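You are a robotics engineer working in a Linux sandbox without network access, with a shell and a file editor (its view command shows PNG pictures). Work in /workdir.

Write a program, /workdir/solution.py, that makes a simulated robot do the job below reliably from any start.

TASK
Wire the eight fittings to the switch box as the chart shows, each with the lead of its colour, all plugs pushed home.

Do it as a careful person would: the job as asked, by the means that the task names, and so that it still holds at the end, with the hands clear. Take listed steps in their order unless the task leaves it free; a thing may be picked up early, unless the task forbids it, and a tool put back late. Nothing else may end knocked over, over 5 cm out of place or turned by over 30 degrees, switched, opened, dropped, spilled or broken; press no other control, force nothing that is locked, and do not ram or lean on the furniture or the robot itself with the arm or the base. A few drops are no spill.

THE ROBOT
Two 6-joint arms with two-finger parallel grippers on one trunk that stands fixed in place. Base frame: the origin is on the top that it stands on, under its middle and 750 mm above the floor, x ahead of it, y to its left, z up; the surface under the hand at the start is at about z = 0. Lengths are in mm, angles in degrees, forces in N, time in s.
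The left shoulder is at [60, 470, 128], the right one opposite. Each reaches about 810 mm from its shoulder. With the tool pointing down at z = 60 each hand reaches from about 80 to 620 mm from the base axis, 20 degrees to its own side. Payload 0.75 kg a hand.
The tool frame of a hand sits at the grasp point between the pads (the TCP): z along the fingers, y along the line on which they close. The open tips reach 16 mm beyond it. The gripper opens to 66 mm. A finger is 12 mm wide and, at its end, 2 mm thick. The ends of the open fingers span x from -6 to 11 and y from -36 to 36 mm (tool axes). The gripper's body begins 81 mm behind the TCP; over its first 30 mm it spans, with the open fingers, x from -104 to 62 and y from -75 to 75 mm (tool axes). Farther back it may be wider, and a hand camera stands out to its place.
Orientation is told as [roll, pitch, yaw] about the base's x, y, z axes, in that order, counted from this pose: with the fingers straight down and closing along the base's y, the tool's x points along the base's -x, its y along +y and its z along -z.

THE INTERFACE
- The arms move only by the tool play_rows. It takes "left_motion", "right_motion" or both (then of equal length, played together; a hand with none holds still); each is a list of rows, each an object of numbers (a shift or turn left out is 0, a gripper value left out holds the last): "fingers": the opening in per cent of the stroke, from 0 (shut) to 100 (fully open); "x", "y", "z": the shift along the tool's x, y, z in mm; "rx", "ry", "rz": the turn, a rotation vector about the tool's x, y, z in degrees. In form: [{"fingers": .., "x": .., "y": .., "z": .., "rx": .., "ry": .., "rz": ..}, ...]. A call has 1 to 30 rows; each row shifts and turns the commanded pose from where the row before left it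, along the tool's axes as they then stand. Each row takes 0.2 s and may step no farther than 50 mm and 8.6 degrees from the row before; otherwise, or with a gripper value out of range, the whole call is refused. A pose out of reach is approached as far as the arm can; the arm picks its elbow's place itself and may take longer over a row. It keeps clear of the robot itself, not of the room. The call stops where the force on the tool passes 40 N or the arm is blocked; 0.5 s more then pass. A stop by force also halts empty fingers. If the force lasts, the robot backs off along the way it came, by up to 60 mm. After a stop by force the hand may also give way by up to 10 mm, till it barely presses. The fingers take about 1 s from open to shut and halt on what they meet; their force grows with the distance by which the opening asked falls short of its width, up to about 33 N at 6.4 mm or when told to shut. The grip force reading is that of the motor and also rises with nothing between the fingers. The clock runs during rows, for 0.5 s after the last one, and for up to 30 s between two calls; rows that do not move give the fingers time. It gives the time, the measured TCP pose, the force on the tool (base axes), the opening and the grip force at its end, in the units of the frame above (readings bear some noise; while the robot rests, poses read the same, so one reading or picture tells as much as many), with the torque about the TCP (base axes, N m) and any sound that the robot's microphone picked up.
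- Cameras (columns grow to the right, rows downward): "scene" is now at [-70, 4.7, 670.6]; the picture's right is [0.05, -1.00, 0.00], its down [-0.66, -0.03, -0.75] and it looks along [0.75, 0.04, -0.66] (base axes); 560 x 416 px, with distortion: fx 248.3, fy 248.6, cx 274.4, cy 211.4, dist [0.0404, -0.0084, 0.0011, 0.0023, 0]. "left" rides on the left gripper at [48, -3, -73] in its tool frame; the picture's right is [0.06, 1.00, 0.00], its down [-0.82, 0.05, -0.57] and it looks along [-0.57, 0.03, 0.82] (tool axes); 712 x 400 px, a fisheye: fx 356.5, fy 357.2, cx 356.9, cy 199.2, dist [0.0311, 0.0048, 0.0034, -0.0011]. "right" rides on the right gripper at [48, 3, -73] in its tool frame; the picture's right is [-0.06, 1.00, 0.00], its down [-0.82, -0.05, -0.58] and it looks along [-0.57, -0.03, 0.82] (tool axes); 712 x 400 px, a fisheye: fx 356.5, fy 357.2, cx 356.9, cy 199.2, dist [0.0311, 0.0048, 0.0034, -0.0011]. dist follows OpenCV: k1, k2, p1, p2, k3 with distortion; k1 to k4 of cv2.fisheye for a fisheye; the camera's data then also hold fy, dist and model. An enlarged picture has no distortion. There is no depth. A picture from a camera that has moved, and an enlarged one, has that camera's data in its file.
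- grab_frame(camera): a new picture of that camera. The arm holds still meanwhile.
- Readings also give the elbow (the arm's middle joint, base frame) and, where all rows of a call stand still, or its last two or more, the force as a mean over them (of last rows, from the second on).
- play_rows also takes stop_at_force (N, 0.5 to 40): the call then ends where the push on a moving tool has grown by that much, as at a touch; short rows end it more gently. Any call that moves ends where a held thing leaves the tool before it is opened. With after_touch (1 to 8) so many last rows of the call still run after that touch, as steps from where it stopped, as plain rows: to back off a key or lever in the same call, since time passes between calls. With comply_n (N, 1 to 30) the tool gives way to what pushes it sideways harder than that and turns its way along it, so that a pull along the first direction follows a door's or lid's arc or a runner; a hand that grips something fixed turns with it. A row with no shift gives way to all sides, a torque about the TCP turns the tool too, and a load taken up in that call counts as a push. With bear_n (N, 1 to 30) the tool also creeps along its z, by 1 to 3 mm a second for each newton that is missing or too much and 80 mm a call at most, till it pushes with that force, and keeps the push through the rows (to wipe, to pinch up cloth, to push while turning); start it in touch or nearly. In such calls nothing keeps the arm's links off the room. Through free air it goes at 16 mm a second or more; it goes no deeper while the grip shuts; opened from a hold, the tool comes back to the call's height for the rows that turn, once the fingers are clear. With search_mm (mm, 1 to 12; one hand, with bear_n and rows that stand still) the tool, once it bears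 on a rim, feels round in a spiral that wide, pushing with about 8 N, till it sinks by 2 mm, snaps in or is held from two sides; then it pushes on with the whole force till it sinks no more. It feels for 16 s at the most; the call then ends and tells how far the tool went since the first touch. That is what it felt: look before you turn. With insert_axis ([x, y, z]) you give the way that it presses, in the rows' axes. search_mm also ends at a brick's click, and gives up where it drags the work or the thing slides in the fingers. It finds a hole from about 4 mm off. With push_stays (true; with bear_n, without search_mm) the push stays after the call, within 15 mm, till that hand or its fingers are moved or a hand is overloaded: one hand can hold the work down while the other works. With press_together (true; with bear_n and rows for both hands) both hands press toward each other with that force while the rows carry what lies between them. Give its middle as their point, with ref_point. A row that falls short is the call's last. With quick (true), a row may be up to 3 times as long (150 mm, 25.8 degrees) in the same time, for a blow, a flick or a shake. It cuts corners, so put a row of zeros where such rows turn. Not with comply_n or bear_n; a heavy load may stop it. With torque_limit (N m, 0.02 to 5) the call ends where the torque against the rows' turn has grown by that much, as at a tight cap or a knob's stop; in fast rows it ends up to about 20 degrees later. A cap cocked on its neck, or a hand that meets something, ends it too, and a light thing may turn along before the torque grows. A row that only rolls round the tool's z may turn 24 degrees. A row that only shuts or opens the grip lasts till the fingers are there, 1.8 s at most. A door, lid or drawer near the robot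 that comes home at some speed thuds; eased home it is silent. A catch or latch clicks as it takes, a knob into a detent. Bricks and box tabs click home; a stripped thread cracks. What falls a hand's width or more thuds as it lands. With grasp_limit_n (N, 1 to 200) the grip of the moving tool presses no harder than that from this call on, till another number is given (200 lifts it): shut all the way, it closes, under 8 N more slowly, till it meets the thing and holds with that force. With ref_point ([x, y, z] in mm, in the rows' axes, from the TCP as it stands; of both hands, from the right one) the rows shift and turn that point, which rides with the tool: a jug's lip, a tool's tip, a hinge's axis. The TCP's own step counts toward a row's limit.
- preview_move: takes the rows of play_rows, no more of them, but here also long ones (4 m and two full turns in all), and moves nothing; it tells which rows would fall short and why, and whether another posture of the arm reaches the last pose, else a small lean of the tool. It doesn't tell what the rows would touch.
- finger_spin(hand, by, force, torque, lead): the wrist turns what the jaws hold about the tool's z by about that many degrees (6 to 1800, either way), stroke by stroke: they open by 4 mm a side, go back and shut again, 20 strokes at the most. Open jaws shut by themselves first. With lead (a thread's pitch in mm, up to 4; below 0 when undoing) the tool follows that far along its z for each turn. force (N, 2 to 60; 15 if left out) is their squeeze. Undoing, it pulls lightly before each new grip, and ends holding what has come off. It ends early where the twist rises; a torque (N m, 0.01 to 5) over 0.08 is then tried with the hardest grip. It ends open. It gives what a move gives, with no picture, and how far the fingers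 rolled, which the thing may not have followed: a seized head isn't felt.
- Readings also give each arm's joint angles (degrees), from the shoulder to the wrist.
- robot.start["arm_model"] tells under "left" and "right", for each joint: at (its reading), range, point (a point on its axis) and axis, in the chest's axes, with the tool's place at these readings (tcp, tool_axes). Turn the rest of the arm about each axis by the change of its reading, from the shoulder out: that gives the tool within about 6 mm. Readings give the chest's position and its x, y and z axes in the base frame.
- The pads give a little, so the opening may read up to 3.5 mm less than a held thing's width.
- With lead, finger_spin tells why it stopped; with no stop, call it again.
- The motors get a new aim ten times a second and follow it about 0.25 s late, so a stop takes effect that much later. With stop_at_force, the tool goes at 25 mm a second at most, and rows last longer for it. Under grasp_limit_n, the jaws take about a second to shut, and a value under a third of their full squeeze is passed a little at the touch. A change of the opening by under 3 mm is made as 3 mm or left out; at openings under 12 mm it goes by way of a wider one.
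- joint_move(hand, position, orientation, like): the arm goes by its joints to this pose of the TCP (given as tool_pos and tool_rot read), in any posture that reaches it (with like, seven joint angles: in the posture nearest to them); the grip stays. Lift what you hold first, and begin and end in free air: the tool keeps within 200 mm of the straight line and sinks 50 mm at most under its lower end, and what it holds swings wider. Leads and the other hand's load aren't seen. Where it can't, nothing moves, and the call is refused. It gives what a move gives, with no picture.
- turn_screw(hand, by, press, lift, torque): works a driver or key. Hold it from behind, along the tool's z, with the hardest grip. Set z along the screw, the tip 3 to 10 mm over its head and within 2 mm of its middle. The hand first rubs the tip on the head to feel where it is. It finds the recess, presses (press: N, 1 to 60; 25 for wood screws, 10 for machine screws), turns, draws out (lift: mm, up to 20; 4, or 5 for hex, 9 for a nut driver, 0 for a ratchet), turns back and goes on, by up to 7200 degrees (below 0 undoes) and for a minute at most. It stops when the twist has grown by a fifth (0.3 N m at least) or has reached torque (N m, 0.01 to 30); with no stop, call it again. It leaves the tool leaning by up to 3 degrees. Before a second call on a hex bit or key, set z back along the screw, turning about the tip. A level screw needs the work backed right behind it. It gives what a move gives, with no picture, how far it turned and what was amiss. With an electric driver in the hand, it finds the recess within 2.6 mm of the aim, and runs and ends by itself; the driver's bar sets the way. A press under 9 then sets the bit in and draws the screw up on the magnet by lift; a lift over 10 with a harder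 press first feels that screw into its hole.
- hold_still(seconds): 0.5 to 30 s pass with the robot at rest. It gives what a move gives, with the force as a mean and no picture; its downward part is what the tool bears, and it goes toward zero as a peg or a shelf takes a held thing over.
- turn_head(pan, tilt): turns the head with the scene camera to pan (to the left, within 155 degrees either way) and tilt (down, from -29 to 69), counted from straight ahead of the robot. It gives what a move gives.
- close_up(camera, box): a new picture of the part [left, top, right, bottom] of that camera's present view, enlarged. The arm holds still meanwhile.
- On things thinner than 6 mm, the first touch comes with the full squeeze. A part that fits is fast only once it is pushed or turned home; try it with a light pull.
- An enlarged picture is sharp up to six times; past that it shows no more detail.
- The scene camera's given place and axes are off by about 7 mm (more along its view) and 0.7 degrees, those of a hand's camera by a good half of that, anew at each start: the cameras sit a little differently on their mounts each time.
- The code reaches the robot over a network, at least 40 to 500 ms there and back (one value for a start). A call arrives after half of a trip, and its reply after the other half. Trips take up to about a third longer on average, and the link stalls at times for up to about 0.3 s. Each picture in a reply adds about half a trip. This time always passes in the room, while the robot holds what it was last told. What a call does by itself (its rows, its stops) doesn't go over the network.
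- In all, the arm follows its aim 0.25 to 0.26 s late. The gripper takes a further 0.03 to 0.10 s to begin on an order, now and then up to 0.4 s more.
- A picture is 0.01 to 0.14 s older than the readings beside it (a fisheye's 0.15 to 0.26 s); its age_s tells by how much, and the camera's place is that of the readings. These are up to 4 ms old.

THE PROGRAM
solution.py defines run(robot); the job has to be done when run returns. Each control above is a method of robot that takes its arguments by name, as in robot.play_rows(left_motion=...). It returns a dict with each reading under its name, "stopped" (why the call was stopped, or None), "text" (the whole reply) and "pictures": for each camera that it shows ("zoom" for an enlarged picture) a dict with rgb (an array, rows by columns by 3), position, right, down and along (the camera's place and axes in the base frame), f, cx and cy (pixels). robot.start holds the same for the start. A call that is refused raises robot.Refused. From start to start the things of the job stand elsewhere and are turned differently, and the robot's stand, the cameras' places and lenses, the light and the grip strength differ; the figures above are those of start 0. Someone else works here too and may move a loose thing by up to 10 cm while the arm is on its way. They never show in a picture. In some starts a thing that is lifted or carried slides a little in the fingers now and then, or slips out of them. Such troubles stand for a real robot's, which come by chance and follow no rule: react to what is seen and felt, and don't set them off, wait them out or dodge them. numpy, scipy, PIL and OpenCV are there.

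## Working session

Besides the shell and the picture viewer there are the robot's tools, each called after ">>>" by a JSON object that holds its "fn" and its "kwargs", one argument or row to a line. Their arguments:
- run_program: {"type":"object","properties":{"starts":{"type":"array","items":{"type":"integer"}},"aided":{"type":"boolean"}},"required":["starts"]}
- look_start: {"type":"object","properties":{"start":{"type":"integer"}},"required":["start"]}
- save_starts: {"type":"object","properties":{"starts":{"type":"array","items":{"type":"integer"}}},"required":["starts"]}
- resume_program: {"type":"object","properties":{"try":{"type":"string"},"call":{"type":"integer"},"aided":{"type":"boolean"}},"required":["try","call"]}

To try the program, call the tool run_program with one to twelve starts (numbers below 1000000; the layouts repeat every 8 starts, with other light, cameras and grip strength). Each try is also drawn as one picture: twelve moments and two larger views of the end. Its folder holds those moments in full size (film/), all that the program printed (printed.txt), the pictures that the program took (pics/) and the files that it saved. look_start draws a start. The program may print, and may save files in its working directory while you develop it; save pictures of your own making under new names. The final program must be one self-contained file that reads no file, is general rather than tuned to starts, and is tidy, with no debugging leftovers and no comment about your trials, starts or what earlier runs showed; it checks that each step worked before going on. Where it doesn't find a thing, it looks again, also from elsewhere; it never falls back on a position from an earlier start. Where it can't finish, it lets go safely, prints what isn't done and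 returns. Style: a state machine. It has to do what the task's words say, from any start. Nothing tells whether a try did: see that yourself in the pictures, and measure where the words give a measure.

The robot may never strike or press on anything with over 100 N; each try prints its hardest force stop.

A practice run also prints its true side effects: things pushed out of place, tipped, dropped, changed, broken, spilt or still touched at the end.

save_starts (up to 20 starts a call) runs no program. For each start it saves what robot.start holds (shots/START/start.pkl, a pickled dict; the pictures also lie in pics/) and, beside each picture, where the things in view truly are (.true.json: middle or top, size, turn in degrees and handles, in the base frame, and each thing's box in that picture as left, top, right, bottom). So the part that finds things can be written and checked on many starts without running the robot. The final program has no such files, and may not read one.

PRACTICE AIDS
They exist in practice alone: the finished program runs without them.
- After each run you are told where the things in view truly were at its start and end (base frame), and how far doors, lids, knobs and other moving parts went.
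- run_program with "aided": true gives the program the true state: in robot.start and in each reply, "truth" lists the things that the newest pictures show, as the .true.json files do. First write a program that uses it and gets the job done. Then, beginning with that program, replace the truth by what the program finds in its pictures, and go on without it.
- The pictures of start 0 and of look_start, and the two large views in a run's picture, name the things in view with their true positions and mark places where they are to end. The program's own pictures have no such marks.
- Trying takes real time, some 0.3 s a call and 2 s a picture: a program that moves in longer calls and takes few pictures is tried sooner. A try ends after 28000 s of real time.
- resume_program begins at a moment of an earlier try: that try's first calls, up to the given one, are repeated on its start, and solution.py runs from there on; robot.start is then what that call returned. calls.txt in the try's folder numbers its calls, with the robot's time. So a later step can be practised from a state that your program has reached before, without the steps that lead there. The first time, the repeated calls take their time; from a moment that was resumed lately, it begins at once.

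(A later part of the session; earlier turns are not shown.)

```bash
cd /workdir; cat src/a_head.py src/b_view.py src/c_marks.py
```

```text
"""Wires the eight fittings to the switch box as the chart shows.

Lengths are in mm, angles in degrees, forces in N. Poses are 4 x 4 matrices. The board's frame has its
origin under the middle of the switch box, x along the box and away from the robot, and z as in the base.
"""
import copy
import itertools

import cv2
import numpy as np
from scipy.optimize import least_squares, linear_sum_assignment
from scipy.spatial.transform import Rotation as Rot

SIDES = {"left": 1, "right": -1}
UP = np.array([0.0, 0.0, 1.0])

# The board and what stands on it.
PANEL_Z = 36.3
FITTINGS = {  # name: (side, place in its row, height, width of its label, width of the label's text)
    "BOW LIGHT": (-1, 0, 56, 63.1, 55.8), "HORN": (-1, 1, 30, 34.4, 29.5),
    "SOUNDER": (-1, 2, 34, 55.2, 48.4), "BILGE PUMP": (-1, 3, 58, 63.1, 56.0),
    "STERN LIGHT": (1, 0, 52, 63.1, 55.8), "RADIO": (1, 1, 38, 41.3, 35.6),
    "CAMERA": (1, 2, 42, 48.1, 42.1), "BLOWER": (1, 3, 32, 48.2, 42.4),
}
SOCKETS = {name: np.array([-113.0 + 70 * k, 100 * side, 36.5]) for name, (side, k, *_) in FITTINGS.items()}
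SOCKETS.update({str(n + 1): np.array([-90.0 + 60 * (n // 2), 52 * (n % 2) - 26, 36.5]) for n in range(8)})
RAILS = {(side, k): np.array([-122.5 + 35 * k, 235 * side, 24]) for side in (-1, 1) for k in range(8)}
HOLES = {**SOCKETS, **RAILS}
BLOCKS = np.array(  # x, y, half the length, half the width and the height of table, board, box, rails and fittings
    [(0, 0, 2e3, 2e3, 0), (0, 0, 145, 425, 12), (-4, 0, 130, 52, 36.5), (0, 235, 142, 12, 24), (0, -235, 142, 12, 24)]
    + [(70 * k - 105, 96 * side, 23, 34, 36.5) for side, k, *_ in FITTINGS.values()]
    + [(70 * k - 105, 159 * side, 23, 21, height) for side, k, height, *_ in FITTINGS.values()])

# The colours of leads, as shares of white.
COLOURS = {
    "RED": (0.78, 0.22, 0.21), "ORANGE": (0.97, 0.53, 0.22), "YELLOW": (0.97, 0.83, 0.23), "BLUE": (0.27, 0.39, 0.71),
    "PURPLE": (0.45, 0.33, 0.64), "BROWN": (0.54, 0.37, 0.25), "GREY": (0.62, 0.63, 0.63), "WHITE": (0.97, 0.97, 0.96),
}

# A plug's frame: the origin where the pin leaves the barrel, z up the barrel, x toward the cable.
BARREL_HEIGHT, BARREL_RADIUS, TOP_RADIUS, PIN_LENGTH, BOOT_HEIGHT = 24.0, 7.0, 6.0, 9.5, 12.0
TIP, MIDDLE = -PIN_LENGTH * UP, BOOT_HEIGHT * UP

# The inner face of an open finger, in the tool's frame.
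FINGER_OUTLINE = np.array([[20.2, 33, -14.6], [9.4, 33, 16], [-1, 33, 16], [-6.3, 33, -14.6]])


class Trouble(Exception):
    """A step did not work out."""


# ---------------------------------------------------------------- poses

def turn(vector):
    return Rot.from_rotvec(vector, degrees=True).as_matrix()


def turn_of(R):
    return Rot.from_matrix(R).as_rotvec(degrees=True)


def pose(position, R=None):
    T = np.eye(4)
    T[:3, 3] = position
    T[:3, :3] = np.eye(3) if R is None else R
    return T


def from_angles(angles):
    return Rot.from_euler("xyz", angles, degrees=True).as_matrix() @ np.diag([-1.0, 1.0, -1.0])


def to_angles(R):
    return Rot.from_matrix(R @ np.diag([-1.0, 1.0, -1.0])).as_euler("xyz", degrees=True)


def inverse(T):
    return np.linalg.inv(T)


def carried(T, points):
    return np.asarray(points, float) @ T[:3, :3].T + T[:3, 3]


def nudged(T, step):
    """The pose shifted by step[:3] and turned about its own origin by step[3:]."""
    return pose(T[:3, 3] + step[:3], turn(step[3:]) @ T[:3, :3])


def gap(T, goal):
    """The step that nudges T to the goal."""
    return np.r_[goal[:3, 3] - T[:3, 3], turn_of(goal[:3, :3] @ T[:3, :3].T)]


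def swung(T, point, vector):
    """The pose turned about one of its own points."""
    centre = carried(T, point)
    return pose(centre, turn(vector)) @ pose(-centre) @ T


def raised(T, height):
    return pose(T[:3, 3] + height * UP, T[:3, :3])


def unit(v):
    return v / np.maximum(np.linalg.norm(v, axis=-1, keepdims=True), 1e-9)


def length(v):
    return np.linalg.norm(v, axis=-1)


def upward_across(v):
    """The direction at right angles to v that is nearest to straight up."""
    return unit(UP - unit(v) * unit(v)[2])


def lean_of(T):
    return np.degrees(np.arccos(np.clip(T[2, 2], -1, 1)))


def heading(v):
    return np.degrees(np.arctan2(v[1], v[0]))


def direction(azimuth):
    return np.array([np.cos(np.radians(azimuth)), np.sin(np.radians(azimuth)), 0.0])


def wrapped(angle):
    return (angle + 180) % 360 - 180


def upright(place, azimuth):
    return pose(place, turn(azimuth * UP))

# ---------------------------------------------------------------- pictures

class View:
    """A picture with its lens and its camera's pose T in some frame."""

    def __init__(self, picture):
        self.rgb = np.asarray(picture["rgb"], np.float32)
        self.grey = self.rgb.mean(2)
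        self.model = picture.get("model")
        self.f = np.array([picture["f"], picture.get("fy", picture["f"])], float)
        self.c = np.array([picture["cx"], picture["cy"]], float)
        self.dist = np.array(picture.get("dist", []), float)
        axes = np.array([picture["right"], picture["down"], picture["along"]], float).T
        self.read = pose(picture["position"], Rot.from_matrix(axes).as_matrix())
        self.T = self.read

    def within(self, frame):
        """The same view with its pose told in a frame that has the given pose."""
        view = copy.copy(self)
        view.T = inverse(frame) @ self.T
        return view

    def project(self, points, T=None):
        T = self.T if T is None else T
        X = (np.asarray(points, float) - T[:3, 3]) @ T[:3, :3]
        if self.model == "fisheye":
            r = np.hypot(X[..., 0], X[..., 1]) + 1e-9
            t = np.minimum(np.arctan2(r, X[..., 2]), 1.5)
            xy = X[..., :2] * (t * np.polyval([*self.dist[::-1], 1], t * t) / r)[..., None]
        else:
            xy = X[..., :2] / np.maximum(X[..., 2:], 1e-3)
            if self.model == "radial":
                k1, k2, p1, p2, k3 = self.dist
                x, y = np.moveaxis(np.clip(xy, -1.8, 1.8), -1, 0)
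                r2 = x * x + y * y
                g = np.polyval([k3, k2, k1, 1], r2)
                xy = np.stack([x * g + 2 * p1 * x * y + p2 * (r2 + 2 * x * x),
                               y * g + 2 * p2 * x * y + p1 * (r2 + 2 * y * y)], -1)
        return xy * self.f + self.c

    def rays(self, pixels):
        K = np.array([[self.f[0], 0, self.c[0]], [0, self.f[1], self.c[1]], [0, 0, 1]])
        undo = cv2.fisheye.undistortPoints if self.model == "fisheye" else cv2.undistortPoints
        flat = undo(np.asarray(pixels, float).reshape(-1, 1, 2), K, self.dist if self.model else None)
        return unit(np.c_[flat[:, 0], np.ones(len(flat))] @ self.T[:3, :3].T)

    def at_height(self, pixels, z):
        rays = self.rays(pixels)
        return self.T[:3, 3] + rays * ((z - self.T[2, 3]) / rays[:, 2])[:, None]

    def inside(self, pixels, margin=0):
        size = np.array(self.grey.shape[::-1])
        return np.all((pixels >= margin) & (pixels <= size - 1 - margin), -1)

    def sample(self, image, points):
        """The image's values where a 2-D array of points is seen."""
        pixels = self.project(points).astype(np.float32)
        return cv2.remap(image, pixels[..., 0], pixels[..., 1], cv2.INTER_LINEAR, borderMode=cv2.BORDER_REPLICATE)


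def grid(centre, shape, scale, down=(1, 0, 0), right=(0, 1, 0)):
    """Points of a flat patch of the given shape, at scale pixels to the mm."""
    rows, columns = ((np.arange(n) - (n - 1) / 2) / scale for n in shape)
    return np.asarray(centre, float) + rows[:, None, None] * np.asarray(down) + columns[None, :, None] * np.asarray(right)


def peaks(scores, count, apart):
    """The best places of a score map, from its middle and to a fraction of a pixel, each with its score."""
    scores, found = scores.copy(), []
    for _ in range(count):
        i, j = np.unravel_index(np.argmax(scores), scores.shape)
        if 0 < i < scores.shape[0] - 1 and 0 < j < scores.shape[1] - 1:
            lines = scores[i - 1:i + 2, j], scores[i, j - 1:j + 2]
            fine = [(c - a) / (2 * max(2 * b - a - c, 1e-6)) for a, b, c in lines]
            found.append((np.array([i, j]) + fine - (np.array(scores.shape) - 1) / 2, float(scores[i, j])))
        scores[max(i - apart, 0):i + apart + 1, max(j - apart, 0):j + apart + 1] = -1
    return found


# Bold sans lettering as strokes: advance, then lines of x,y in hundredths of the font's size
# (capitals are 69 high). A line that begins with ~ is drawn as a smooth curve.
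GLYPHS = {
    " ": (28, ""),
    "A": (72, "8,-4 35,70|37,70 64,-4|20,23 52,23"),
    "B": (72, "14,-9 14,78|~14,63 44,63 57,60 57,41 44,36 14,36|~14,36 46,36 61,31 61,9 46,5 14,5"),
    "C": (72, "~62,50 56,64 22,66 11,48 11,21 22,3 55,4 63,20"),
    "D": (72, "14,-9 14,78|~14,63 36,63 61,58 61,11 38,6 14,6"),
    "E": (67, "14,-9 14,78|14,63 56,63|14,35 53,35|14,6 58,6"),
    "F": (61, "14,-9 14,78|14,63 55,63|14,33 52,33"),
    "G": (78, "~63,51 57,64 22,66 11,48 11,21 22,3 52,3 64,13|64,13 64,31 44,31"),
    "H": (72, "14,-9 14,78|58,-9 58,78|14,35 58,35"),
    "I": (28, "14,-9 14,78"),
    "L": (61, "14,-9 14,78|14,6 53,6"),
    "M": (83, "13,-9 13,78|70,-9 70,78|19,70 42,2 65,70"),
    "N": (72, "13,-9 13,78|59,-9 59,78|15,70 57,-1"),
    "O": (78, "~39,64 22,64 11,48 11,21 22,5 39,5|~39,64 56,64 66,48 66,21 56,5 39,5"),
    "P": (67, "14,-9 14,78|~14,63 42,63 56,59 56,35 42,30 14,30"),
    "R": (72, "14,-9 14,78|~14,63 45,63 59,59 59,37 45,32 14,32|42,31 64,-4"),
    "S": (67, "~54,53 50,64 18,65 10,49 20,39 47,32 58,22 51,4 15,4 10,16"),
    "T": (61, "30,-9 30,63|6,63 55,63"),
    "U": (72, "~13,78 13,24 16,4 55,4 59,24 59,78"),
    "W": (94, "7,73 26,-2|27,-2 47,70 67,-2|68,-2 87,73"),
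    "X": (67, "10,73 60,-4|57,73 6,-4"),
    "Y": (67, "7,73 33,30 60,73|33,30 33,-9"),
    "1": (56, "30,78 30,5|11,5 48,5|28,64 12,53"),
    "2": (56, "~10,53 14,65 40,65 45,47 34,35 16,21 10,5|10,5 47,5"),
    "3": (56, "~10,54 15,65 40,65 45,48 36,36 25,35|~25,35 38,35 47,26 43,4 15,4 9,16"),
    "4": (56, "39,-9 39,78|36,68 6,20|6,19 49,19"),
    "5": (56, "44,64 15,64 13,35|~13,35 26,42 44,40 47,16 38,4 15,4 10,14"),
    "6": (56, "~44,57 38,66 17,64 10,44 10,20 17,4 39,4 46,18 42,38 22,41 12,28"),
    "7": (56, "9,63 45,63|~45,61 32,42 23,18 23,-9"),
    "8": (56, "~28,36 13,41 11,58 20,65 36,65 45,58 43,41 28,36|~28,36 11,31 8,12 18,4 38,4 48,12 45,31 28,36"),
}


def lettering(text, width, height, scale):
    """Coverage (0 to 1) of a text that fills width x height mm (one may be None), at scale pixels to the mm."""
    canvas = np.zeros((69 * 2, 200 * len(text)), np.uint8)
    left = 0
    for letter in text:
        advance, strokes = GLYPHS[letter]
        for stroke in filter(None, strokes.split("|")):
            line = np.array([p.split(",") for p in stroke.lstrip("~").split()], float)
            for _ in range(3 * stroke.startswith("~")):
                cut = np.stack([0.75 * line[:-1] + 0.25 * line[1:], 0.25 * line[:-1] + 0.75 * line[1:]], 1)
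                line = np.vstack([line[0], cut.reshape(-1, 2), line[-1]])
            points = np.round((line * [1, -1] + [left, 69]) * 2).astype(np.int32)
            cv2.polylines(canvas, [points], False, 255, 25)
        left += advance
    inked = np.flatnonzero(canvas.any(0))
    canvas = canvas[:, inked[0]:inked[-1] + 1].astype(np.float32) / 255
    aspect = canvas.shape[1] / canvas.shape[0]
    width, height = width or height * aspect, height or width / aspect
    return cv2.resize(canvas, (round(width * scale), round(height * scale)), interpolation=cv2.INTER_AREA)


# ---------------------------------------------------------------- marks on the board

MARK_SCALE = 4


def label_picture(text, width, text_width):
    """A white label with its text, on a rim of the grey block."""
    ink = lettering(text, text_width, None, MARK_SCALE)
    rim = round(1.5 * MARK_SCALE)
    plate = np.ones((round(13.2 * MARK_SCALE), round(width * MARK_SCALE)), np.float32)
    i, j = (np.array(plate.shape) - ink.shape) // 2
    plate[i:i + ink.shape[0], j:j + ink.shape[1]] -= 0.85 * ink
    return np.pad(plate, rim, constant_values=0.3)


def board_marks():
    """The printed marks, each as (place, picture): whole ones, and ones cut into short pieces."""
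    whole = [(np.array([-123.1, -0.3, PANEL_Z]), np.pad(lettering("SWITCH BOX", 61.8, None, MARK_SCALE), 8))]
    for name, place in SOCKETS.items():
        if name in FITTINGS:
            side, k, _, width, text_width = FITTINGS[name]
            whole.append((np.array([-90.2 + 70 * k, 94 * side, PANEL_Z]), label_picture(name, width, text_width)))
        else:
            digit = np.pad(lettering(name, None, 12.3, MARK_SCALE), 12)
            whole.append((np.array([place[0] + 17.8, place[1] - 0.3, PANEL_Z]), digit))
    pieces = []
    for place, picture in whole:
        count = max(1, round(picture.shape[1] / MARK_SCALE / 20))
        cuts = np.linspace(0, picture.shape[1], count + 1).round().astype(int)
        for a, b in zip(cuts, cuts[1:]):
            pieces.append((place + [0, (a + b - picture.shape[1]) / 2 / MARK_SCALE, 0], picture[:, a:b]))
    return whole, pieces


WHOLE_MARKS, SHORT_MARKS = board_marks()


def find_mark(view, place, picture, radius, count=1, scale=MARK_SCALE, blur=0.0):
    """Where, within the radius, a mark seems to lie if the view's pose is right, with the scores."""
    pixels = view.project([place, place + [1, 0, 0], place + [0, 1, 0]])
    if not view.inside(pixels[0], 6):
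        return []
    footprint = length(np.linalg.pinv((pixels[1:] - pixels[0]).T))
    if footprint.max() > 2.2:
        return []
    sigma = np.hypot(0.8 * footprint, blur) * scale
    picture = cv2.resize(picture, None, fx=scale / MARK_SCALE, fy=scale / MARK_SCALE, interpolation=cv2.INTER_AREA)
    picture = cv2.GaussianBlur(picture, (0, 0), sigmaX=sigma[1], sigmaY=sigma[0])
    patch = view.sample(view.grey, grid(place, np.array(picture.shape) + 2 * int(radius * scale), scale))
    if blur:
        patch = cv2.GaussianBlur(patch, (0, 0), blur * scale)
    scores = cv2.matchTemplate(patch, picture, cv2.TM_CCOEFF_NORMED)
    return [(place + [*(offset / scale), 0], score) for offset, score in peaks(scores, count, int(6 * scale))]


def agreeing_marks(view, radius, marks=WHOLE_MARKS):
    """Marks, looked for far and wide, that fit one shift and turn of what bears them: (places, pixels)."""
    found = [(place, seen, score) for place, picture in marks
             for seen, score in find_mark(view, place, picture, radius, 3, 1, 1.0) if score > 0.55]
    if not found:
        return np.zeros((0, 3)), np.zeros((0, 2))
    places, seen, scores = map(np.array, zip(*found))
    a, b = places[:, :2] @ [1, 1j], seen[:, :2] @ [1, 1j]
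    best = np.zeros(len(a), bool)
    for i, j in itertools.combinations(range(len(a)), 2):
        if abs(a[i] - a[j]) > 45:
            factor = (b[i] - b[j]) / (a[i] - a[j])
            agree = np.abs(b[i] + factor * (a - a[i]) - b) < 6
            if abs(factor - 1) < 0.3 and (scores - 0.4) @ agree > (scores - 0.4) @ best:
                best = agree
    return places[best], view.project(seen[best])


def near_marks(view, radius):
    """Pieces of marks found close to where they are expected: (places, pixels)."""
    found = [(place, seen) for place, picture in SHORT_MARKS
             for seen, score in find_mark(view, place, picture, radius) if score > 0.78]
    places, seen = np.array(found).reshape(-1, 2, 3).transpose(1, 0, 2)
    return places, view.project(seen)


def fingertip_shift(view, grey, mount):
    """How far the open fingertips lie from where the camera's given mount puts them, with a score."""
    tips, pixels, scores = [], [], []
    half, reach = np.array([25, 30]), 45
    for side in (-1, 1):
        outline = FINGER_OUTLINE * [1, side, 1]
        tip = outline[1:3].mean(0)
        line = np.concatenate([np.linspace(a, b, 8) for a, b in zip(outline, outline[1:])])
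        middle = view.project(tip, mount).round().astype(int)
        shape = np.full(4 * (2 * half[::-1] + 1), 255, np.uint8)
        cv2.fillPoly(shape, [np.round((view.project(line, mount) - middle + half + 0.5) * 4 - 0.5).astype(np.int32)], 0)
        shape = cv2.resize(shape, 2 * half + 1, interpolation=cv2.INTER_AREA).astype(np.float32)
        (left, top), (right, bottom) = middle - half - reach, middle + half + reach + 1
        patch = grey[top:bottom, left:right]
        dark = np.percentile(patch, 12)
        patch = np.clip(patch, dark + 10, dark + 50)
        match = cv2.matchTemplate(patch, cv2.GaussianBlur(shape, (0, 0), 1), cv2.TM_CCOEFF_NORMED)
        offset, score = (peaks(match, 1, 3) or [(np.zeros(2), 0.0)])[0]
        tips.append(tip)
        pixels.append(view.project(tip, mount) + offset[::-1])
        scores.append(score)
    fit = least_squares(lambda shift: (view.project(np.array(tips) + shift, mount) - pixels).ravel(), np.zeros(3))
    return fit.x, min(scores) if np.abs(fit.fun).max() < 3 else 0.0


def board_in(view, middle):
    """The board's pose in the base frame, from a view that has it somewhere near the middle, or None."""
    best = (6, None)
    for yaw in (0, 12, -12, 24, -24):
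        guess = upright(middle * [1, 1, 0], yaw)
        places, pixels = agreeing_marks(view.within(guess), 170)
        if len(places) > best[0]:
            seen = view.at_height(pixels, PANEL_Z)
            factor, shift = np.polyfit(places[:, :2] @ [1, 1j], seen[:, :2] @ [1, 1j], 1)
            best = len(places), upright([shift.real, shift.imag, 0], np.degrees(np.angle(factor)))
    return best[1]


def refitted(view, T, places, pixels, leeway):
    """The pose, near T, of something whose marks a view shows at these pixels."""
    def misfit(step):
        return np.r_[(view.project(carried(nudged(T, step), places)) - pixels).ravel(), step / np.array(leeway)]

    return nudged(T, least_squares(misfit, np.zeros(6), loss="soft_l1").x)
```

```bash
cd /workdir; cat src/d_arm.py
```

```text
# ---------------------------------------------------------------- the arms

JOINTS = [0, 1, 3, 4, 5, 6]
STIFFNESS = np.array([43.0, 350, 300, 85, 75, 10])  # N m per radian


class Chain:
    """An arm's kinematics in the base frame."""

    def __init__(self, start, side):
        model, chest = start["arm_model"][side], np.array(start["chest position"])
        self.at = np.array(model["at"])[JOINTS]
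        self.range = np.array(model["range"])[JOINTS]
        self.points = np.array(model["point"])[JOINTS] + chest
        self.axes = unit(np.array(model["axis"])[JOINTS])
        self.tool = pose(model["tcp"] + chest, Rot.from_matrix(np.array(model["tool_axes"]).T).as_matrix())
        self.wrist = carried(inverse(self.tool), self.points[4])
        self.stretch = length(self.points[2] - self.points[1]) + length(self.points[4] - self.points[2])

    def forward(self, q):
        """The tool's pose, its Jacobian and a point of each joint."""
        T, points, axes = np.eye(4), [], []
        for point, axis, R in zip(self.points, self.axes, turn(self.axes * (q - self.at)[:, None])):
            points.append(carried(T, point))
            axes.append(T[:3, :3] @ axis)
            T = T @ pose(point - R @ point, R)
        T, points, axes = T @ self.tool, np.array(points), np.array(axes)
        return T, np.vstack([np.radians(np.cross(axes, T[:3, 3] - points)).T, axes.T]), points

    def solve(self, T, q):
        """The joint angles near q that give the pose, or None."""
        for _ in range(40):
            reached, jacobian, _ = self.forward(q)
            error = gap(reached, T)
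            if np.abs(error).max() < 2e-3:
                return q
            step = np.linalg.solve(jacobian.T @ jacobian + 1e-4 * np.eye(6), jacobian.T @ error)
            q = np.clip(q + step * min(1, 20 / np.abs(step).max()), *self.range.T)
        return None


class Arm:
    """One arm with its camera. Its poses are the hand's true ones in the board's frame.

    A Kalman filter learns from the board's marks how these follow from the readings:
    hand = base @ chain(readings + offsets) @ flange.
    """

    def __init__(self, robot, side):
        self.robot, self.side = robot, side
        self.chain = Chain(robot.start, side)
        self.q = np.array(robot.start[f"{side}_joint angles"])[JOINTS]
        self.note(robot.start)
        self.mount = inverse(self.read) @ View(robot.start["pictures"][side]).read
        self.base, self.flange, self.offsets = np.eye(4), np.eye(4), np.zeros(6)
        self.doubt = np.diag(np.array([25, 25, 4, 0.5, 0.5, 4, 4, 4, 4, 1.5, 1.5, 1.5, 1, 1, 1.5, 2.5, 2.5, 2.5]) ** 2)
        self.q_seen, self.chart, self.white = self.q, None, None
        self.lead = np.mean(self.play(self.q), 0)

    def note(self, reply):
        self.reply = reply
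        self.read = pose(reply[f"{self.side}_tool_pos"], from_angles(reply[f"{self.side}_tool_rot"]))
        self.width = reply[f"{self.side}_gripper_width"]
        angles = np.array(reply[f"{self.side}_joint angles"])[JOINTS]
        solved = self.chain.solve(self.read, angles)
        self.q = solved if solved is not None and np.abs(solved - angles).max() < 0.15 else angles

    def hand_at(self, q):
        return self.base @ self.chain.forward(q + self.offsets)[0] @ self.flange

    @property
    def hand(self):
        return self.hand_at(self.q)

    def joints_for(self, T, near=None):
        """The readings at which the hand has the pose, or None."""
        near = self.q if near is None else near
        q = self.chain.solve(inverse(self.base) @ T @ inverse(self.flange), near + self.offsets)
        return None if q is None else q - self.offsets

    # Moving

    def play(self, q):
        """By how much each joint's command leads its reading while it moves down, and while it moves up."""
        points = self.chain.forward(q)[2]
        reach = length((points[4] - points[0])[:2])
        return (np.array([-0.3, -0.0038 * reach, -1.1, -0.05, -0.05, -0.3]),
                np.array([0.3, -0.0008 * reach, -0.1, 0.2, 0.05, 0.3]))

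    def send(self, rows, **options):
        self.note(self.robot.play_rows(**{f"{self.side}_motion": rows}, **options))
        return self.reply

    def move(self, *goals, pace=30.0, fingers=None, **options):
        """Straight through the goals at pace mm a row, bending in where they are too far; False if stopped."""
        path, T, goals = [self.q], self.hand, list(goals)
        while goals:
            goal = self.within_reach(goals[0])
            end = self.joints_for(goal, path[-1] * [1, 1, 1, 1, 1, 0])
            if end is not None and abs(end[5] - path[-1][5]) > 120 and len(path) < 200:
                goal = pose((T[:3, 3] + goal[:3, 3]) / 2, self.hand_at((path[-1] + end) / 2)[:3, :3])
            else:
                goals.pop(0)
            step = gap(T, goal)
            count = int(np.ceil(max(length(step[:3]) / pace, length(step[3:]) / 7, 1e-3)))
            for k in range(1, count + 1):
                q = self.joints_for(self.within_reach(nudged(T, step * k / count)), path[-1])
                path += [] if q is None else [q]
            if q is None and not goals:
                raise Trouble(f"the {self.side} arm cannot reach that far")
            T = goal
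        return self.follow(path, fingers, **options)

    def follow(self, path, fingers=None, **options):
        """Along a path of joint angles, taking up the joints' play ahead of the motion; False if stopped."""
        low, high = self.play(self.q)
        slack = 0.25 * (high - low) * (np.ptp(path, axis=0) < 0.02)
        aims, lead = [], np.clip(self.lead, low + slack, high - slack)
        for q, following in zip(path, path[1:]):
            low, high = self.play(following)
            share = np.clip(np.abs(following - q) / 0.2, 0, 1)
            lead = lead + share * (np.where(following > q, high, low) - lead)
            aims += [q + lead] * (not aims) + [following + lead]
        if not self.aim(aims, fingers, **options):
            return False
        driven = np.abs(self.q - path[0]) > 0.2
        self.lead = np.clip(np.where(driven, lead, self.lead), *self.play(self.q))
        return True

    def aim(self, aims, fingers=None, **options):
        """Commands these joint angles one after the other; False if stopped."""
        poses = [self.chain.forward(aim)[0] for aim in [self.q + self.lead, *aims]]
        rows = [row for a, b in zip(poses, poses[1:]) for row in rows_between(a, b)] + [{"x": 0.0}] * 2
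        if fingers is not None:
            rows[0] = {**rows[0], "fingers": fingers / 0.66}
        for first in range(0, len(rows), 30):
            if self.send(rows[first:first + 30], **options)["stopped"]:
                self.lead = np.mean(self.play(self.q), 0)
                return False
        self.lead = aims[-1] - self.q
        return True

    def press(self, point, depth, force):
        """Pushes a point that rides with the hand straight down by the depth, and on with the force (or up, below 0)."""
        goal = self.joints_for(raised(self.hand, -depth))
        if goal is None:
            raise Trouble(f"the {self.side} arm cannot reach that far")
        T, jacobian, _ = self.chain.forward(self.q + self.offsets)
        lever = T[:3, :3] @ carried(self.flange, point)
        torque = np.degrees(jacobian[:3].T) @ -UP + jacobian[3:].T @ np.cross(lever, -UP)
        bend = np.degrees(force * torque / 1000 / STIFFNESS)
        low, high = self.play(self.q)
        lead = (low + high) / 2 + np.clip(bend / 0.5, -1, 1) * (high - low) / 2
        return self.aim([self.q + lead + share * (goal - self.q + bend) for share in np.linspace(0, 1, 9)])

    def slope(self, point):
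        """How a point that rides with the hand moves for each degree that the shoulder alone bends."""
        return carried(self.hand_at(self.q + np.eye(6)[1]), point) - carried(self.hand, point)

    def sink(self, point, height):
        """Brings a point that rides with the hand to a height by the shoulder alone, so that no play can shift it."""
        step = np.eye(6)[1] * (height - carried(self.hand, point)[2]) / self.slope(point)[2]
        low, high = self.play(self.q)
        lead = np.clip(self.lead, 0.75 * low + 0.25 * high, 0.25 * low + 0.75 * high)
        lead[1] = (high if step[1] > 0 else low)[1]
        if not self.aim([self.q + lead + share * step for share in np.linspace(0, 1, 7)]):
            raise Trouble(f"the {self.side} hand was stopped on its way")

    def land(self, point, place):
        """Sets a point that rides with the hand lightly down on a place; tells how far off that it came to rest."""
        for _ in range(3):
            if 3.5 < carried(self.hand, point)[2] - place[2] < 9:
                break
            self.sink(point, place[2] + 6)
        slope = self.slope(point)
        self.trim(point, place + slope / slope[2] * (carried(self.hand, point)[2] - place[2]), 0.4)
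        self.sink(point, place[2] - 4)
        return carried(self.hand, point) - place

    def relax(self):
        self.aim([self.q + np.mean(self.play(self.q), 0)])

    def go(self, *goals, **options):
        if not self.move(*goals, **options):
            raise Trouble(f"the {self.side} hand was stopped on its way")

    def trim(self, point, place, within):
        """Brings a point that rides with the hand over a place, by the wrist alone, which has little play."""
        for _ in range(5):
            error = (place - carried(self.hand, point))[:2]
            if length(error) < within:
                break
            effect = [(carried(self.hand_at(self.q + step), point) - carried(self.hand, point))[:2] for step in np.eye(6)[3:5]]
            step = np.zeros(6)
            step[3:5] = np.clip(np.linalg.lstsq(np.array(effect).T, 0.8 * error, rcond=None)[0], -1.5, 1.5)
            if not self.follow([self.q, self.q + step]):
                break
        return length((place - carried(self.hand, point))[:2])

    @property
    def shoulder(self):
        return carried(self.base, self.chain.points[1])

    def spare(self, T):
        """By how much (mm) the arm is short of being stretched when the hand has the pose."""
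        return self.chain.stretch - length(carried(T @ inverse(self.flange), self.chain.wrist) - self.shoulder)

    def limbs(self, T):
        """Where shoulder, elbow and wrist are when the hand has the pose."""
        shoulder, wrist = self.shoulder, carried(T @ inverse(self.flange), self.chain.wrist)
        rise = np.sqrt(max(self.chain.stretch ** 2 - length(wrist - shoulder) ** 2, 0)) / 2
        return np.array([shoulder, (shoulder + wrist) / 2 + rise * upward_across(wrist - shoulder), wrist])

    def clearance(self, T):
        """How near the middle of the upper arm or the forearm comes to the chart when the hand has the pose."""
        joints = self.limbs(T)
        return np.inf if self.chart is None else self.chart.distance(np.linspace(joints[:2], joints[1:], 20)).min()

    def wrist_bend(self, T):
        """The sine of the angle by which the hand points down from the forearm; near 0 the wrist cannot steer it."""
        _, elbow, wrist = self.limbs(T)
        return -T[:3, 2] @ upward_across(wrist - elbow)

    def within_reach(self, T):
        for _ in range(20):
            if self.spare(T) > 2:
                break
            T = pose(T[:3, 3] + unit((self.shoulder - T[:3, 3]) * [1, 1, 0]) * (2.5 - self.spare(T)), T[:3, :3])
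        return T

    def highest(self, T, lift):
        """The pose raised by the lift, or by as much of it as the arm can."""
        while lift > 0 and self.spare(raised(T, lift)) < 4:
            lift -= 3
        return raised(T, max(lift, 0))

    def grip(self, opening):
        self.send([{"fingers": opening / 0.66}] + [{"x": 0.0}] * 2)
        return self.width

    # Looking

    def seeing(self, point, azimuth, distance, least_tilt=0, ray=(-0.36, 0, 0.93)):
        """A pose within reach from which the camera sees a point along a ray of the tool's frame."""
        outward = heading(point - self.shoulder)
        for tilt in range(0, 50, 5):
            R = turn(-tilt * direction(outward + 90)) @ from_angles([0, -least_tilt, azimuth])
            T = pose(point - R @ (unit(np.array(ray)) * distance + self.mount[:3, 3]), R)
            if self.spare(T) > 15 and self.clearance(T) > 52:
                break
        return T

    def picture(self):
        view = View(self.robot.grab_frame(camera=self.side)["pictures"][self.side])
        view.T = self.hand @ self.mount
        return view

    def zoom(self, view, point, half):
        """An enlarged picture of the part of the view around a point."""
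        middle = np.clip(view.project(point), half, np.array(view.grey.shape[::-1]) - half)
        box = [int(v) for v in (*(middle - half), *(middle + half))]
        zoomed = View(self.robot.close_up(camera=self.side, box=box)["pictures"]["zoom"])
        zoomed.T, zoomed.white = view.T, self.white
        return zoomed

    def fix(self, view, wide=0):
        """Corrects the hand's pose by the marks in the view; tells how many were found."""
        drift = np.minimum(np.abs(self.q - self.q_seen), 20) * 0.001
        doubt = self.doubt + np.diag(np.r_[np.zeros(12), drift])
        hand = self.hand
        effect = np.zeros((6, 18))
        effect[:, :6] = np.eye(6)
        effect[:3, 3:6] = np.radians(np.cross(np.eye(3), hand[:3, 3])).T
        effect[:, 6:12] = np.kron(np.eye(2), hand[:3, :3])
        effect[:, 12:] = np.kron(np.eye(2), self.base[:3, :3]) @ self.chain.forward(self.q + self.offsets)[1]
        spread = effect @ doubt @ effect.T + np.diag([0.15, 0.15, 0.15, 0.05, 0.05, 0.05]) ** 2
        whiten = np.linalg.inv(np.linalg.cholesky(spread))

        def misfit(step):
            error = (view.project(places, nudged(hand, step) @ self.mount) - pixels) / 0.7
            damped = error * (np.log1p(length(error) ** 2 / 4) * 4 / (length(error) ** 2 + 1e-9))[:, None] ** 0.5
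            return np.r_[(error if radius > 20 else damped).ravel(), whiten @ step]

        step = np.zeros(6)
        view.T = hand @ self.mount
        for radius in (wide, 10, 4) if wide else (7, 3):
            places, pixels = agreeing_marks(view, radius) if radius > 20 else near_marks(view, radius)
            if len(places) < 3:
                break
            fit = least_squares(misfit, step)
            step = fit.x
            view.T = nudged(hand, step) @ self.mount
        count = int(np.sum(length(view.project(places) - pixels) < 2))
        if count < (7 if wide else 3):
            view.T = hand @ self.mount
            return 0
        gain = doubt @ effect.T @ np.linalg.inv(spread)
        change = gain @ step
        self.doubt = doubt - gain @ (spread - np.linalg.inv(fit.jac.T @ fit.jac)) @ gain.T
        self.base = pose(change[:3], turn(change[3:6])) @ self.base
        self.flange = self.flange @ pose(change[6:9], turn(change[9:12]))
        self.offsets = self.offsets + change[12:]
        self.flange = self.flange @ inverse(self.hand) @ nudged(hand, step)
        self.q_seen = self.q
        return count


def rows_between(a, b):
    """The rows that lead from one commanded pose to another."""
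    step = gap(a, b)
    count = int(np.ceil(max(length(step[:3]) / 48, length(step[3:]) / 8.3, 1e-3)))
    rows = []
    for k in range(count):
        axes = nudged(a, step * k / count)[:3, :3]
        values = np.r_[step[:3] @ axes, step[3:] @ axes] / count
        rows.append(dict(zip(("x", "y", "z", "rx", "ry", "rz"), values.tolist())))
    return rows
```

```bash
cd /workdir; cat src/j_job.py
```

```text
# ---------------------------------------------------------------- the job

HOME_WITHIN = 1.5
DETOUR = 25  # the cost of setting a plug down in a rail to take it anew
RELAY = 5  # the cost of passing a plug from arm to arm by way of its fitting's socket
PATIENCE = 14  # troubles with one plug
TIME_LIMIT = 6000  # s


class Plug:
    """One end of a lead. Its place is a key of HOLES, or None while it is not known to stand in one."""

    def __init__(self, colour, place, goal):
        self.colour, self.place, self.goal = colour, place, goal
        self.pose = self.rest = upright(HOLES[place], 90 * place[0])  # as it is, and as it last lay by itself
        self.partner, self.troubles, self.tried = None, 0, []
        self.tows = False  # whether it is to pull its partner out of a place where that cannot be taken

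    def __str__(self):
        return f"the {self.colour.lower()} plug for {self.goal}"

    @property
    def home(self):
        return self.place == self.goal and self.pose[2, 3] < SOCKETS[self.goal][2] + HOME_WITHIN


class Job:
    """The state machine: each state does one step and returns the next state."""

    def __init__(self, robot):
        self.robot = robot
        self.arms = {side: Arm(robot, side) for side in SIDES}
        self.arm = self.arms["left"]
        self.plugs, self.plug, self.held = [], None, None
        self.unchecked, self.restarts, self.sighted = [], 0, None

    # Getting ready

    def park(self, arm):
        start = inverse(arm.base) @ arm.hand
        above = arm.highest(arm.hand, max(0, 330 - start[2, 3]))
        arm.go(above, arm.base @ pose([300, 400 * SIDES[arm.side], 330], from_angles([0, 0, 0])), pace=45)

    def use(self, arm):
        if arm is not self.arm:
            self.park(self.arm)
        self.arm = arm
        return arm

    def scene_zoom(self, point, half):
        """An enlarged picture from the head of what lies round a point of the base frame."""
        middle = self.head.project(point)
        box = np.clip(np.r_[middle - half, middle + half], 0, np.tile(self.head.grey.shape[::-1], 2))
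        return View(self.robot.close_up(camera="scene", box=[int(v) for v in box])["pictures"]["zoom"])

    def find_board(self):
        for arm in self.arms.values():
            self.park(arm)
        self.robot.turn_head(pan=0, tilt=48)
        self.head = View(self.robot.grab_frame(camera="scene")["pictures"]["scene"])
        for y in (0, 200, -200):
            middle = np.array([480.0, y, PANEL_Z])
            board = board_in(self.scene_zoom(middle, np.array([95, 70])), middle)
            if board is not None:
                for arm in self.arms.values():
                    arm.base = inverse(board)
                return self.find_leads
        raise Trouble("the board is not to be seen")

    def board_from_head(self, middle, half):
        """An enlarged picture from the head of a part of the board, with its pose in the board's frame."""
        board = inverse(self.arm.base)
        view = self.scene_zoom(carried(board, middle), half)
        places, pixels = agreeing_marks(view.within(board), 40)
        for radius in (6, 3):
            board = refitted(view, board, places, pixels, [20, 20, 20, 2, 2, 2])
            places, pixels = near_marks(view.within(board), radius)
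        return view.within(board)

    def find_leads(self):
        view = self.board_from_head(PANEL_Z * UP, np.array([100, 60]))
        self.racked = {hole: top_colour(view, pose(place)) / white_in(view) for hole, place in RAILS.items()}
        return self.calibrate

    def look(self, wide=0):
        view = self.arm.picture()
        self.marks = self.arm.fix(view, wide)
        return view

    def calibrate(self):
        for side in ("right", "left"):
            arm, s, views, wide = self.use(self.arms[side]), SIDES[side], [], 50
            for x, y, z, tilt, azimuth in ((-60, 130, 190, 0, -45), (0, 130, 150, -10, -70), (-60, 200, 140, 0, -90),
                                           (30, 100, 130, -25, -50), (0, 330, 140, 0, -70)):
                arm.go(pose([x, y * s, z], from_angles([0, tilt, azimuth * s])), pace=40, fingers=66)
                views.append(self.look(wide))
                wide = wide if not self.marks else 30 if wide > 30 else 0
            shift, score = fingertip_shift(views[0], np.max([view.grey for view in views], 0), arm.mount)
            if wide or score < 0.8:
                raise Trouble(f"the {side} camera does not find its bearings")
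            arm.mount, arm.flange = pose(-shift) @ arm.mount, arm.flange @ pose(shift)
            arm.white = white_in(views[1])
        return self.read_chart

    def read_chart(self):
        chart = Chart()
        for attempt, y in enumerate((40, 170, -90, 100, -30, 260, -180, 40)):
            if chart.pose is None:
                aim = carried(self.arm.base, [200, y, chart.MIDDLE_Z])
            else:
                aim = chart.middle(chart.unread()[-1]) + [0, (0, 30, -30)[attempt % 3], 0]
            arm = self.use(self.arms["left" if carried(inverse(self.arm.base), aim)[1] > -80 else "right"])
            arm.go(arm.seeing(aim, -162 * SIDES[arm.side], 350, 15, arm.mount[:3, 2]), pace=45)
            view = self.look()
            if chart.pose is None:
                chart.find(view, aim)
            if chart.pose is not None:
                chart.read(view)
            if not chart.unread():
                self.arms["left"].chart = self.arms["right"].chart = chart
                arm.go(pose([0, 200 * SIDES[arm.side], 200], from_angles([0, 0, -80 * SIDES[arm.side]])), pace=45)
                return self.order_leads
        raise Trouble("the chart cannot be read")

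    def order_leads(self):
        places = list(self.racked)
        colours = [colour for colour in COLOURS for _ in range(2)]
        misfits = np.array([unlike(list(self.racked.values()), colour) for colour in colours])
        holes = [places[k] for k in linear_sum_assignment(misfits)[1]]
        leads = []
        for number, colour, fitting in self.arm.chart.lines():
            first, second = sorted(holes[colours.index(colour):][:2], key=lambda hole: length(RAILS[hole] - SOCKETS[fitting]))
            lead = Plug(colour, first, fitting), Plug(colour, second, number)
            lead[0].partner, lead[1].partner = lead[::-1]
            leads.append(lead)
        self.plugs = [plug for lead in sorted(leads, key=urgency) for plug in lead]
        return self.choose

    # Deciding

    def choose(self):
        waiting = [plug for plug in self.plugs if (plug.tows or not plug.home) and plug.troubles < PATIENCE]
        if waiting and self.arm.reply["time"] < TIME_LIMIT:
            self.plug = max(waiting, key=lambda plug: plug.tows)
            return self.plan
        return self.inspect if self.unchecked else self.finish

    def planner(self, arm, plug):
        return Planner(arm, [other.pose for other in self.plugs if other is not plug])

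    def berths(self):
        """The rails' free holes, each with the way that the plug's cable would leave it and a cost."""
        plug, taken = self.plug, [other.place for other in self.plugs if other is not self.plug]
        berths = {hole: berth(hole, plug.rest, plug.partner.pose) for hole in RAILS if hole not in taken}
        return [(hole, azimuth, strain + 2 * plug.tried.count(hole)) for hole, (azimuth, strain) in berths.items()]

    def straight_way(self, arm, plug, socket, other):
        """The cost and the hold for taking a plug to a socket in one go."""
        planner = self.planner(arm, plug)
        holds = UPRIGHT_HOLDS if plug.place else ALL_HOLDS
        return planner.taking(plug.pose, holds, lambda grasp, bound: planner.seating(grasp, socket, other, bound)[0])

    def best_way(self, arm):
        """The cost and the hold for taking the plug to its socket, or else to a rail."""
        plug, planner, berths = self.plug, self.planner(arm, self.plug), self.berths()
        way = self.straight_way(arm, plug, plug.goal, plug.partner.goal)
        if way[0] < DETOUR:
            return way
        cost, grasp = planner.taking(plug.pose, ALL_HOLDS, lambda grasp, bound: length(carried(grasp, PINCH) - 15 * UP)
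                                     + planner.standing(grasp, berths, min(bound, 60))[0])
        return min(way, (cost + DETOUR, grasp), key=lambda way: way[0])

    def plan(self):
        """Picks the arm. Where neither does well, the lead's ends swap, and the one in the fitting moves on to the box."""
        plug, partner, arms = self.plug, self.plug.partner, sorted(self.arms.values(), key=lambda arm: arm is not self.arm)
        if plug.tows:
            arms = [self.arms["left" if (SOCKETS[plug.goal] + SOCKETS[partner.goal])[1] > 0 else "right"]]
        cost, arm = min(((self.best_way(arm)[0] + 3 * (arm is not self.arm), arm) for arm in arms), key=lambda way: way[0])
        if cost > RELAY and partner.home and partner.goal in FITTINGS and plug.place in RAILS and not partner.tried[2:]:
            swapped = sum(min(self.straight_way(arm, a, b.goal, a.goal)[0] for arm in arms) for a, b in ((plug, partner), (partner, plug)))
            if swapped + RELAY < cost:
                plug.goal, partner.goal = partner.goal, plug.goal
                self.plug = partner
                return self.plan
        sighted, self.sighted = self.sighted == (plug, arm), None
        self.use(arm)
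        return self.grasp if sighted else self.locate

    # Looking for a plug

    def view_of(self, point, azimuth, distance=150, half=90):
        self.arm.go(self.arm.seeing(point, azimuth * SIDES[self.arm.side], distance), pace=40, fingers=66)
        return self.arm.zoom(self.look(), point, half)

    def stands(self, plug):
        """Whether a plug stands in its hole; looks from more sides while its pose is in doubt."""
        zooms, hole = [], HOLES[plug.place]
        for azimuth in (-80, -20, -130):
            zooms.append(self.view_of(hole + 16 * UP, azimuth))
            found, score = standing_plug(zooms, plug.colour, hole)
            plain = score > 0.78 and lean_of(found) < 8 and (plug.place in RAILS or found[2, 3] < hole[2] + HOME_WITHIN)
            if plain or score > 0.62 and len(zooms) > 1:
                plug.pose = plug.rest = found
                return True
        return False

    def lies_near(self, plug, middle):
        """Whether a plug that is astray is found near a place."""
        zooms, others = [], [other.pose for other in self.plugs if other is not plug and other.place]
        for azimuth in (-80, -20, -130):
            zooms.append(without(self.view_of(middle, azimuth, 160, 115), others))
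            if len(zooms) > 1:
                found, score = loose_plug(zooms, plug.colour, middle)
                if score > (0.72 if len(zooms) < 3 else 0.58):
                    hole = min(HOLES, key=lambda hole: length(HOLES[hole] - found[:3, 3]))
                    plug.place = hole if length(HOLES[hole] - found[:3, 3]) < 3 and lean_of(found) < 20 else None
                    plug.pose = plug.rest = found
                    self.sighted = plug, self.arm
                    return True
                if score < 0.35:
                    break
        return False

    def locate(self):
        plug = self.plug
        if plug.place and self.stands(plug):
            return self.grasp if plug.tows or not plug.home else self.choose
        plug.place = None
        return self.choose if self.lies_near(plug, carried(plug.pose, MIDDLE)) else self.search

    def search(self):
        """Looks round where the plug was last seen, and looks closely at whatever seems to be it."""
        plug, last, looked = self.plug, np.r_[self.plug.pose[:2, 3], PANEL_Z], []
        others = [other.pose for other in self.plugs if other is not plug and other.place]
        tiles = [np.array([x, y, PANEL_Z]) for x in (-125, 0, 125) for y in range(-375, 376, 125)]
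        for tile in sorted([last, *tiles], key=lambda tile: length(tile - last))[:10]:
            self.use(min(self.arms.values(), key=lambda arm: length(tile - arm.shoulder) - 150 * (arm is self.arm)))
            zoom = without(self.view_of(tile, -80 + 25 * (plug.troubles % 3 - 1), 270, 115), others)
            for place in sightings(zoom, plug.colour)[:2]:
                if all(length(place - other) > 18 for other in looked):
                    looked.append(place)
                    if self.lies_near(plug, place):
                        return self.choose
        plug.troubles += 2
        plug.tows, plug.partner.tows = False, True
        raise Trouble(f"{plug} is not to be found")

    # Moving a plug

    def measure(self):
        """Looks at how the plug lies in the hand, and gives its pose on the board."""
        arm, plug, best = self.arm, self.plug, (None, 0)
        view = self.look()
        expected = arm.hand @ self.held
        for half, swing in ((75, 24), (110, 60)):
            if best[1] < 0.74 and arm.width > 9:
                zoom = arm.zoom(view, carried(expected, 9 * UP), half)
                best = max(best, held_plug(zoom, plug.colour, expected, arm.hand, swing), key=lambda fit: fit[1])
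        if best[1] < 0.5:
            raise Trouble(f"{plug} is not seen in the hand")
        plug.pose, self.held = best[0], inverse(arm.hand) @ best[0]
        return plug.pose

    def grasp(self):
        arm, plug = self.arm, self.plug
        grasp = self.best_way(arm)[1]
        if grasp is None:
            plug.tows, plug.partner.tows = False, not plug.place
            raise Trouble(f"{plug} cannot be taken as it lies")
        hand = plug.pose @ grasp
        pinched = carried(hand, PINCH)
        back = 24 * upward_across(hand[:3, 1])
        arm.go(raised(pose(back) @ hand, 21), pose(back) @ hand, fingers=OPENING)
        arm.trim(PINCH, pinched + back, 1.5)
        arm.go(hand, pace=8)
        arm.trim(PINCH, pinched, 1.2)
        if not 10.5 < arm.grip(0) < 15:
            raise Trouble(f"the fingers did not close on {plug}")
        self.held, self.misses = inverse(arm.hand) @ plug.pose, 0
        return self.lift

    def lift(self):
        """Draws the plug out of its hole."""
        arm, plug = self.arm, self.plug
        start = arm.hand[2, 3]
        if plug.place in SOCKETS:
            for force in (8, 14, 20, 26):
                if arm.hand[2, 3] < start + 7:
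                    arm.press(carried(self.held, TIP), -8, -force)
            arm.relax()
        arm.go(arm.highest(arm.hand, max(0, start + 16 - arm.hand[2, 3])), pace=5)
        self.measure()
        if plug.place and plug.pose[2, 3] < HOLES[plug.place][2] + 7:
            raise Trouble(f"{plug} does not come out")
        plug.place = None
        return self.tow if plug.tows else self.carry

    def tow(self):
        """Lifts the whole lead by this plug, and lets its other end down on the bare board."""
        arm, plug = self.arm, self.plug
        bare = np.array([0.0, 320 * SIDES[arm.side], 15])
        plug.tows, plug.partner.pose = False, pose(bare)
        arm.go(raised(arm.hand, 380), *(pose(bare + z * UP, arm.hand[:3, :3]) for z in (430, 250)), pace=10, stop_at_force=20)
        self.measure()
        return self.carry

    def carry(self):
        """Takes the plug over its socket or, where the hold does not do for that, over a rail."""
        arm, plug, planner, grasp = self.arm, self.plug, self.planner(self.arm, self.plug), inverse(self.held)
        (cost, self.end), self.hole = planner.seating(grasp, plug.goal, plug.partner.goal), plug.goal
        cost += 4 * self.misses
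        if cost > DETOUR:
            other = planner.standing(grasp, self.berths())
            if other[0] + DETOUR < cost:
                _, self.hole, self.end = other
        if self.end is None or self.misses > 9:
            raise Trouble(f"{plug} cannot be set down as it is held")
        if length((plug.pose - self.end)[:2, 3]) > 15 or length(gap(plug.pose, self.end)[3:]) > 20:
            height = 105 if plug.partner.place in SOCKETS else 80
            over = arm.highest(self.end @ grasp, height - self.end[2, 3])
            arm.go(arm.highest(arm.hand, height - plug.pose[2, 3]), over, pace=20)
            self.measure()
            if length(gap(inverse(grasp), self.held)[3:]) > 8:
                return self.carry
        return self.stand if self.hole in RAILS else self.sweep if self.misses > 1 else self.enter

    def hover(self, aside=(0, 0, 0)):
        """Brings the pin's tip just over the hole and gives the tip's place in the hand."""
        for _ in range(3):
            shift = HOLES[self.hole] + 6 * UP + aside - carried(self.end, TIP)
            self.arm.go(pose(shift) @ self.end @ inverse(self.held), pace=8)
            if length(gap(self.measure(), self.end)[3:5]) < 2.5:
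                break
        return carried(self.held, TIP)

    def push(self, depth, force):
        tip = carried(self.held, TIP)
        self.arm.press(tip, max(0, carried(self.arm.hand, tip)[2] - HOLES[self.hole][2] + depth), force)

    def sweep(self):
        """Strokes away from the socket with the pin, to move off any cable that lies in the way."""
        arm, socket = self.arm, SOCKETS[self.hole]
        for azimuth in np.arange(0, 360, 90) + 45 * (len(self.plug.tried) % 2 == 0):
            tip = self.hover(3 * direction(azimuth))
            arm.sink(tip, socket[2])
            start = raised(arm.hand, socket[2] - 1.5 - carried(arm.hand, tip)[2])
            arm.go(pose(16 * direction(azimuth)) @ start, pace=3)
            arm.go(raised(arm.hand, 8), pace=4)
        return self.enter

    def enter(self):
        """Sets the pin on the socket and pushes lightly, to see whether it goes in straight."""
        plug, socket = self.plug, SOCKETS[self.hole]
        aim = socket + (self.misses > 2) * 1.0 * direction(135 * len(plug.tried))
        plug.tried.append(self.hole)
        for _ in range(4):
            if length(self.arm.land(self.hover(), aim)[:2]) < 1.3:
                break
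        self.push(4.5, 9)
        found = self.measure()
        if carried(found, TIP)[2] > socket[2] - 2.4 or lean_of(found) > 3.6 + 0.5 * self.misses:
            self.misses += 1
            return self.lift
        plug.place = self.hole
        return self.seat

    def seat(self):
        arm, plug = self.arm, self.plug
        for force in (16, 20, 24):
            self.push(PIN_LENGTH, force)
            if "snap" in arm.reply["text"]:
                break
        arm.relax()
        self.measure()
        if plug.home:
            return self.release
        self.misses += 2
        return self.lift

    def stand(self):
        """Sets the pin in a rail's hole and rights the plug there, which swings it in the fingers."""
        arm, plug, hole = self.arm, self.plug, RAILS[self.hole]
        plug.tried.append(self.hole)
        plug.troubles += 1
        arm.land(self.hover(), hole)
        hand, grasp, lean = arm.hand, inverse(self.held), np.cross(self.end[:3, 2], UP)
        steps = [swung(self.end, TIP, share * lean_of(self.end) * unit(lean)) for share in np.linspace(0, 1, 6)]
        depths = np.linspace(4, PIN_LENGTH, 6)
        arm.go(*(pivoted(hand, grasp, pose(hole - depth * UP - carried(step, TIP)) @ step) for step, depth in zip(steps, depths)), pace=3)
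        self.held = inverse(arm.hand) @ pose(hole, steps[-1][:3, :3])
        found = self.measure()
        if length(found[:3, 3] - hole) > 5 or lean_of(found) > 18:
            self.misses += 2
            return self.lift
        plug.place = self.hole
        return self.release

    def release(self):
        arm, plug = self.arm, self.plug
        arm.grip(OPENING - 2)
        self.held = None
        arm.go(arm.highest(arm.hand, 45), pace=10)
        self.unchecked = list(self.plugs)
        return self.check if plug.home else self.choose

    def check(self):
        """Looks whether a plug that was pushed home still is."""
        plug = self.plug
        if not self.stands(plug):
            plug.place = None
        plug.troubles += not plug.home
        return self.choose

    # Ending

    def inspect(self):
        """Looks at a plug once more, after all have been moved."""
        plug = self.plug = min(self.unchecked, key=lambda plug: length(plug.pose[:3, 3] - self.arm.hand[:3, 3])
                               + 1e3 * (plug.pose[1, 3] * SIDES[self.arm.side] < 0))
        self.unchecked.remove(plug)
        if not plug.home:
            return self.choose
        self.use(self.arms["left" if plug.pose[1, 3] > 0 else "right"])
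        return self.check

    def recover(self):
        """Lets go and backs off; what was being done is taken up anew."""
        arm, plug = self.arm, self.plug
        if plug is None:
            self.restarts += 1
            return self.find_board if self.restarts < 3 else self.finish
        plug.troubles += 1
        arm.relax()
        if self.held is not None:
            plug.pose, self.held = arm.hand @ self.held, None
            plug.pose[2, 3] = min(plug.pose[2, 3], 30)
            if arm.width > 9:
                arm.move(raised(arm.hand, min(0, 20 - self.planner(arm, plug).room(arm.hand, OPENING))), pace=8)
        arm.grip(OPENING)
        arm.move(arm.highest(arm.hand, 50), pace=10)
        return self.choose

    def finish(self):
        if not self.plugs:
            print("not done: no lead is wired")
        for plug in self.plugs:
            if not plug.home:
                print(f"not done: {plug} is not home")
        self.park(self.arm)

    def work(self):
        state = self.find_board
        while state:
            try:
                state = state()
            except (Trouble, self.robot.Refused) as trouble:
                print(f"{state.__name__}: {trouble}")
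                state = {self.recover: self.choose, self.finish: None}.get(state, self.recover)
```

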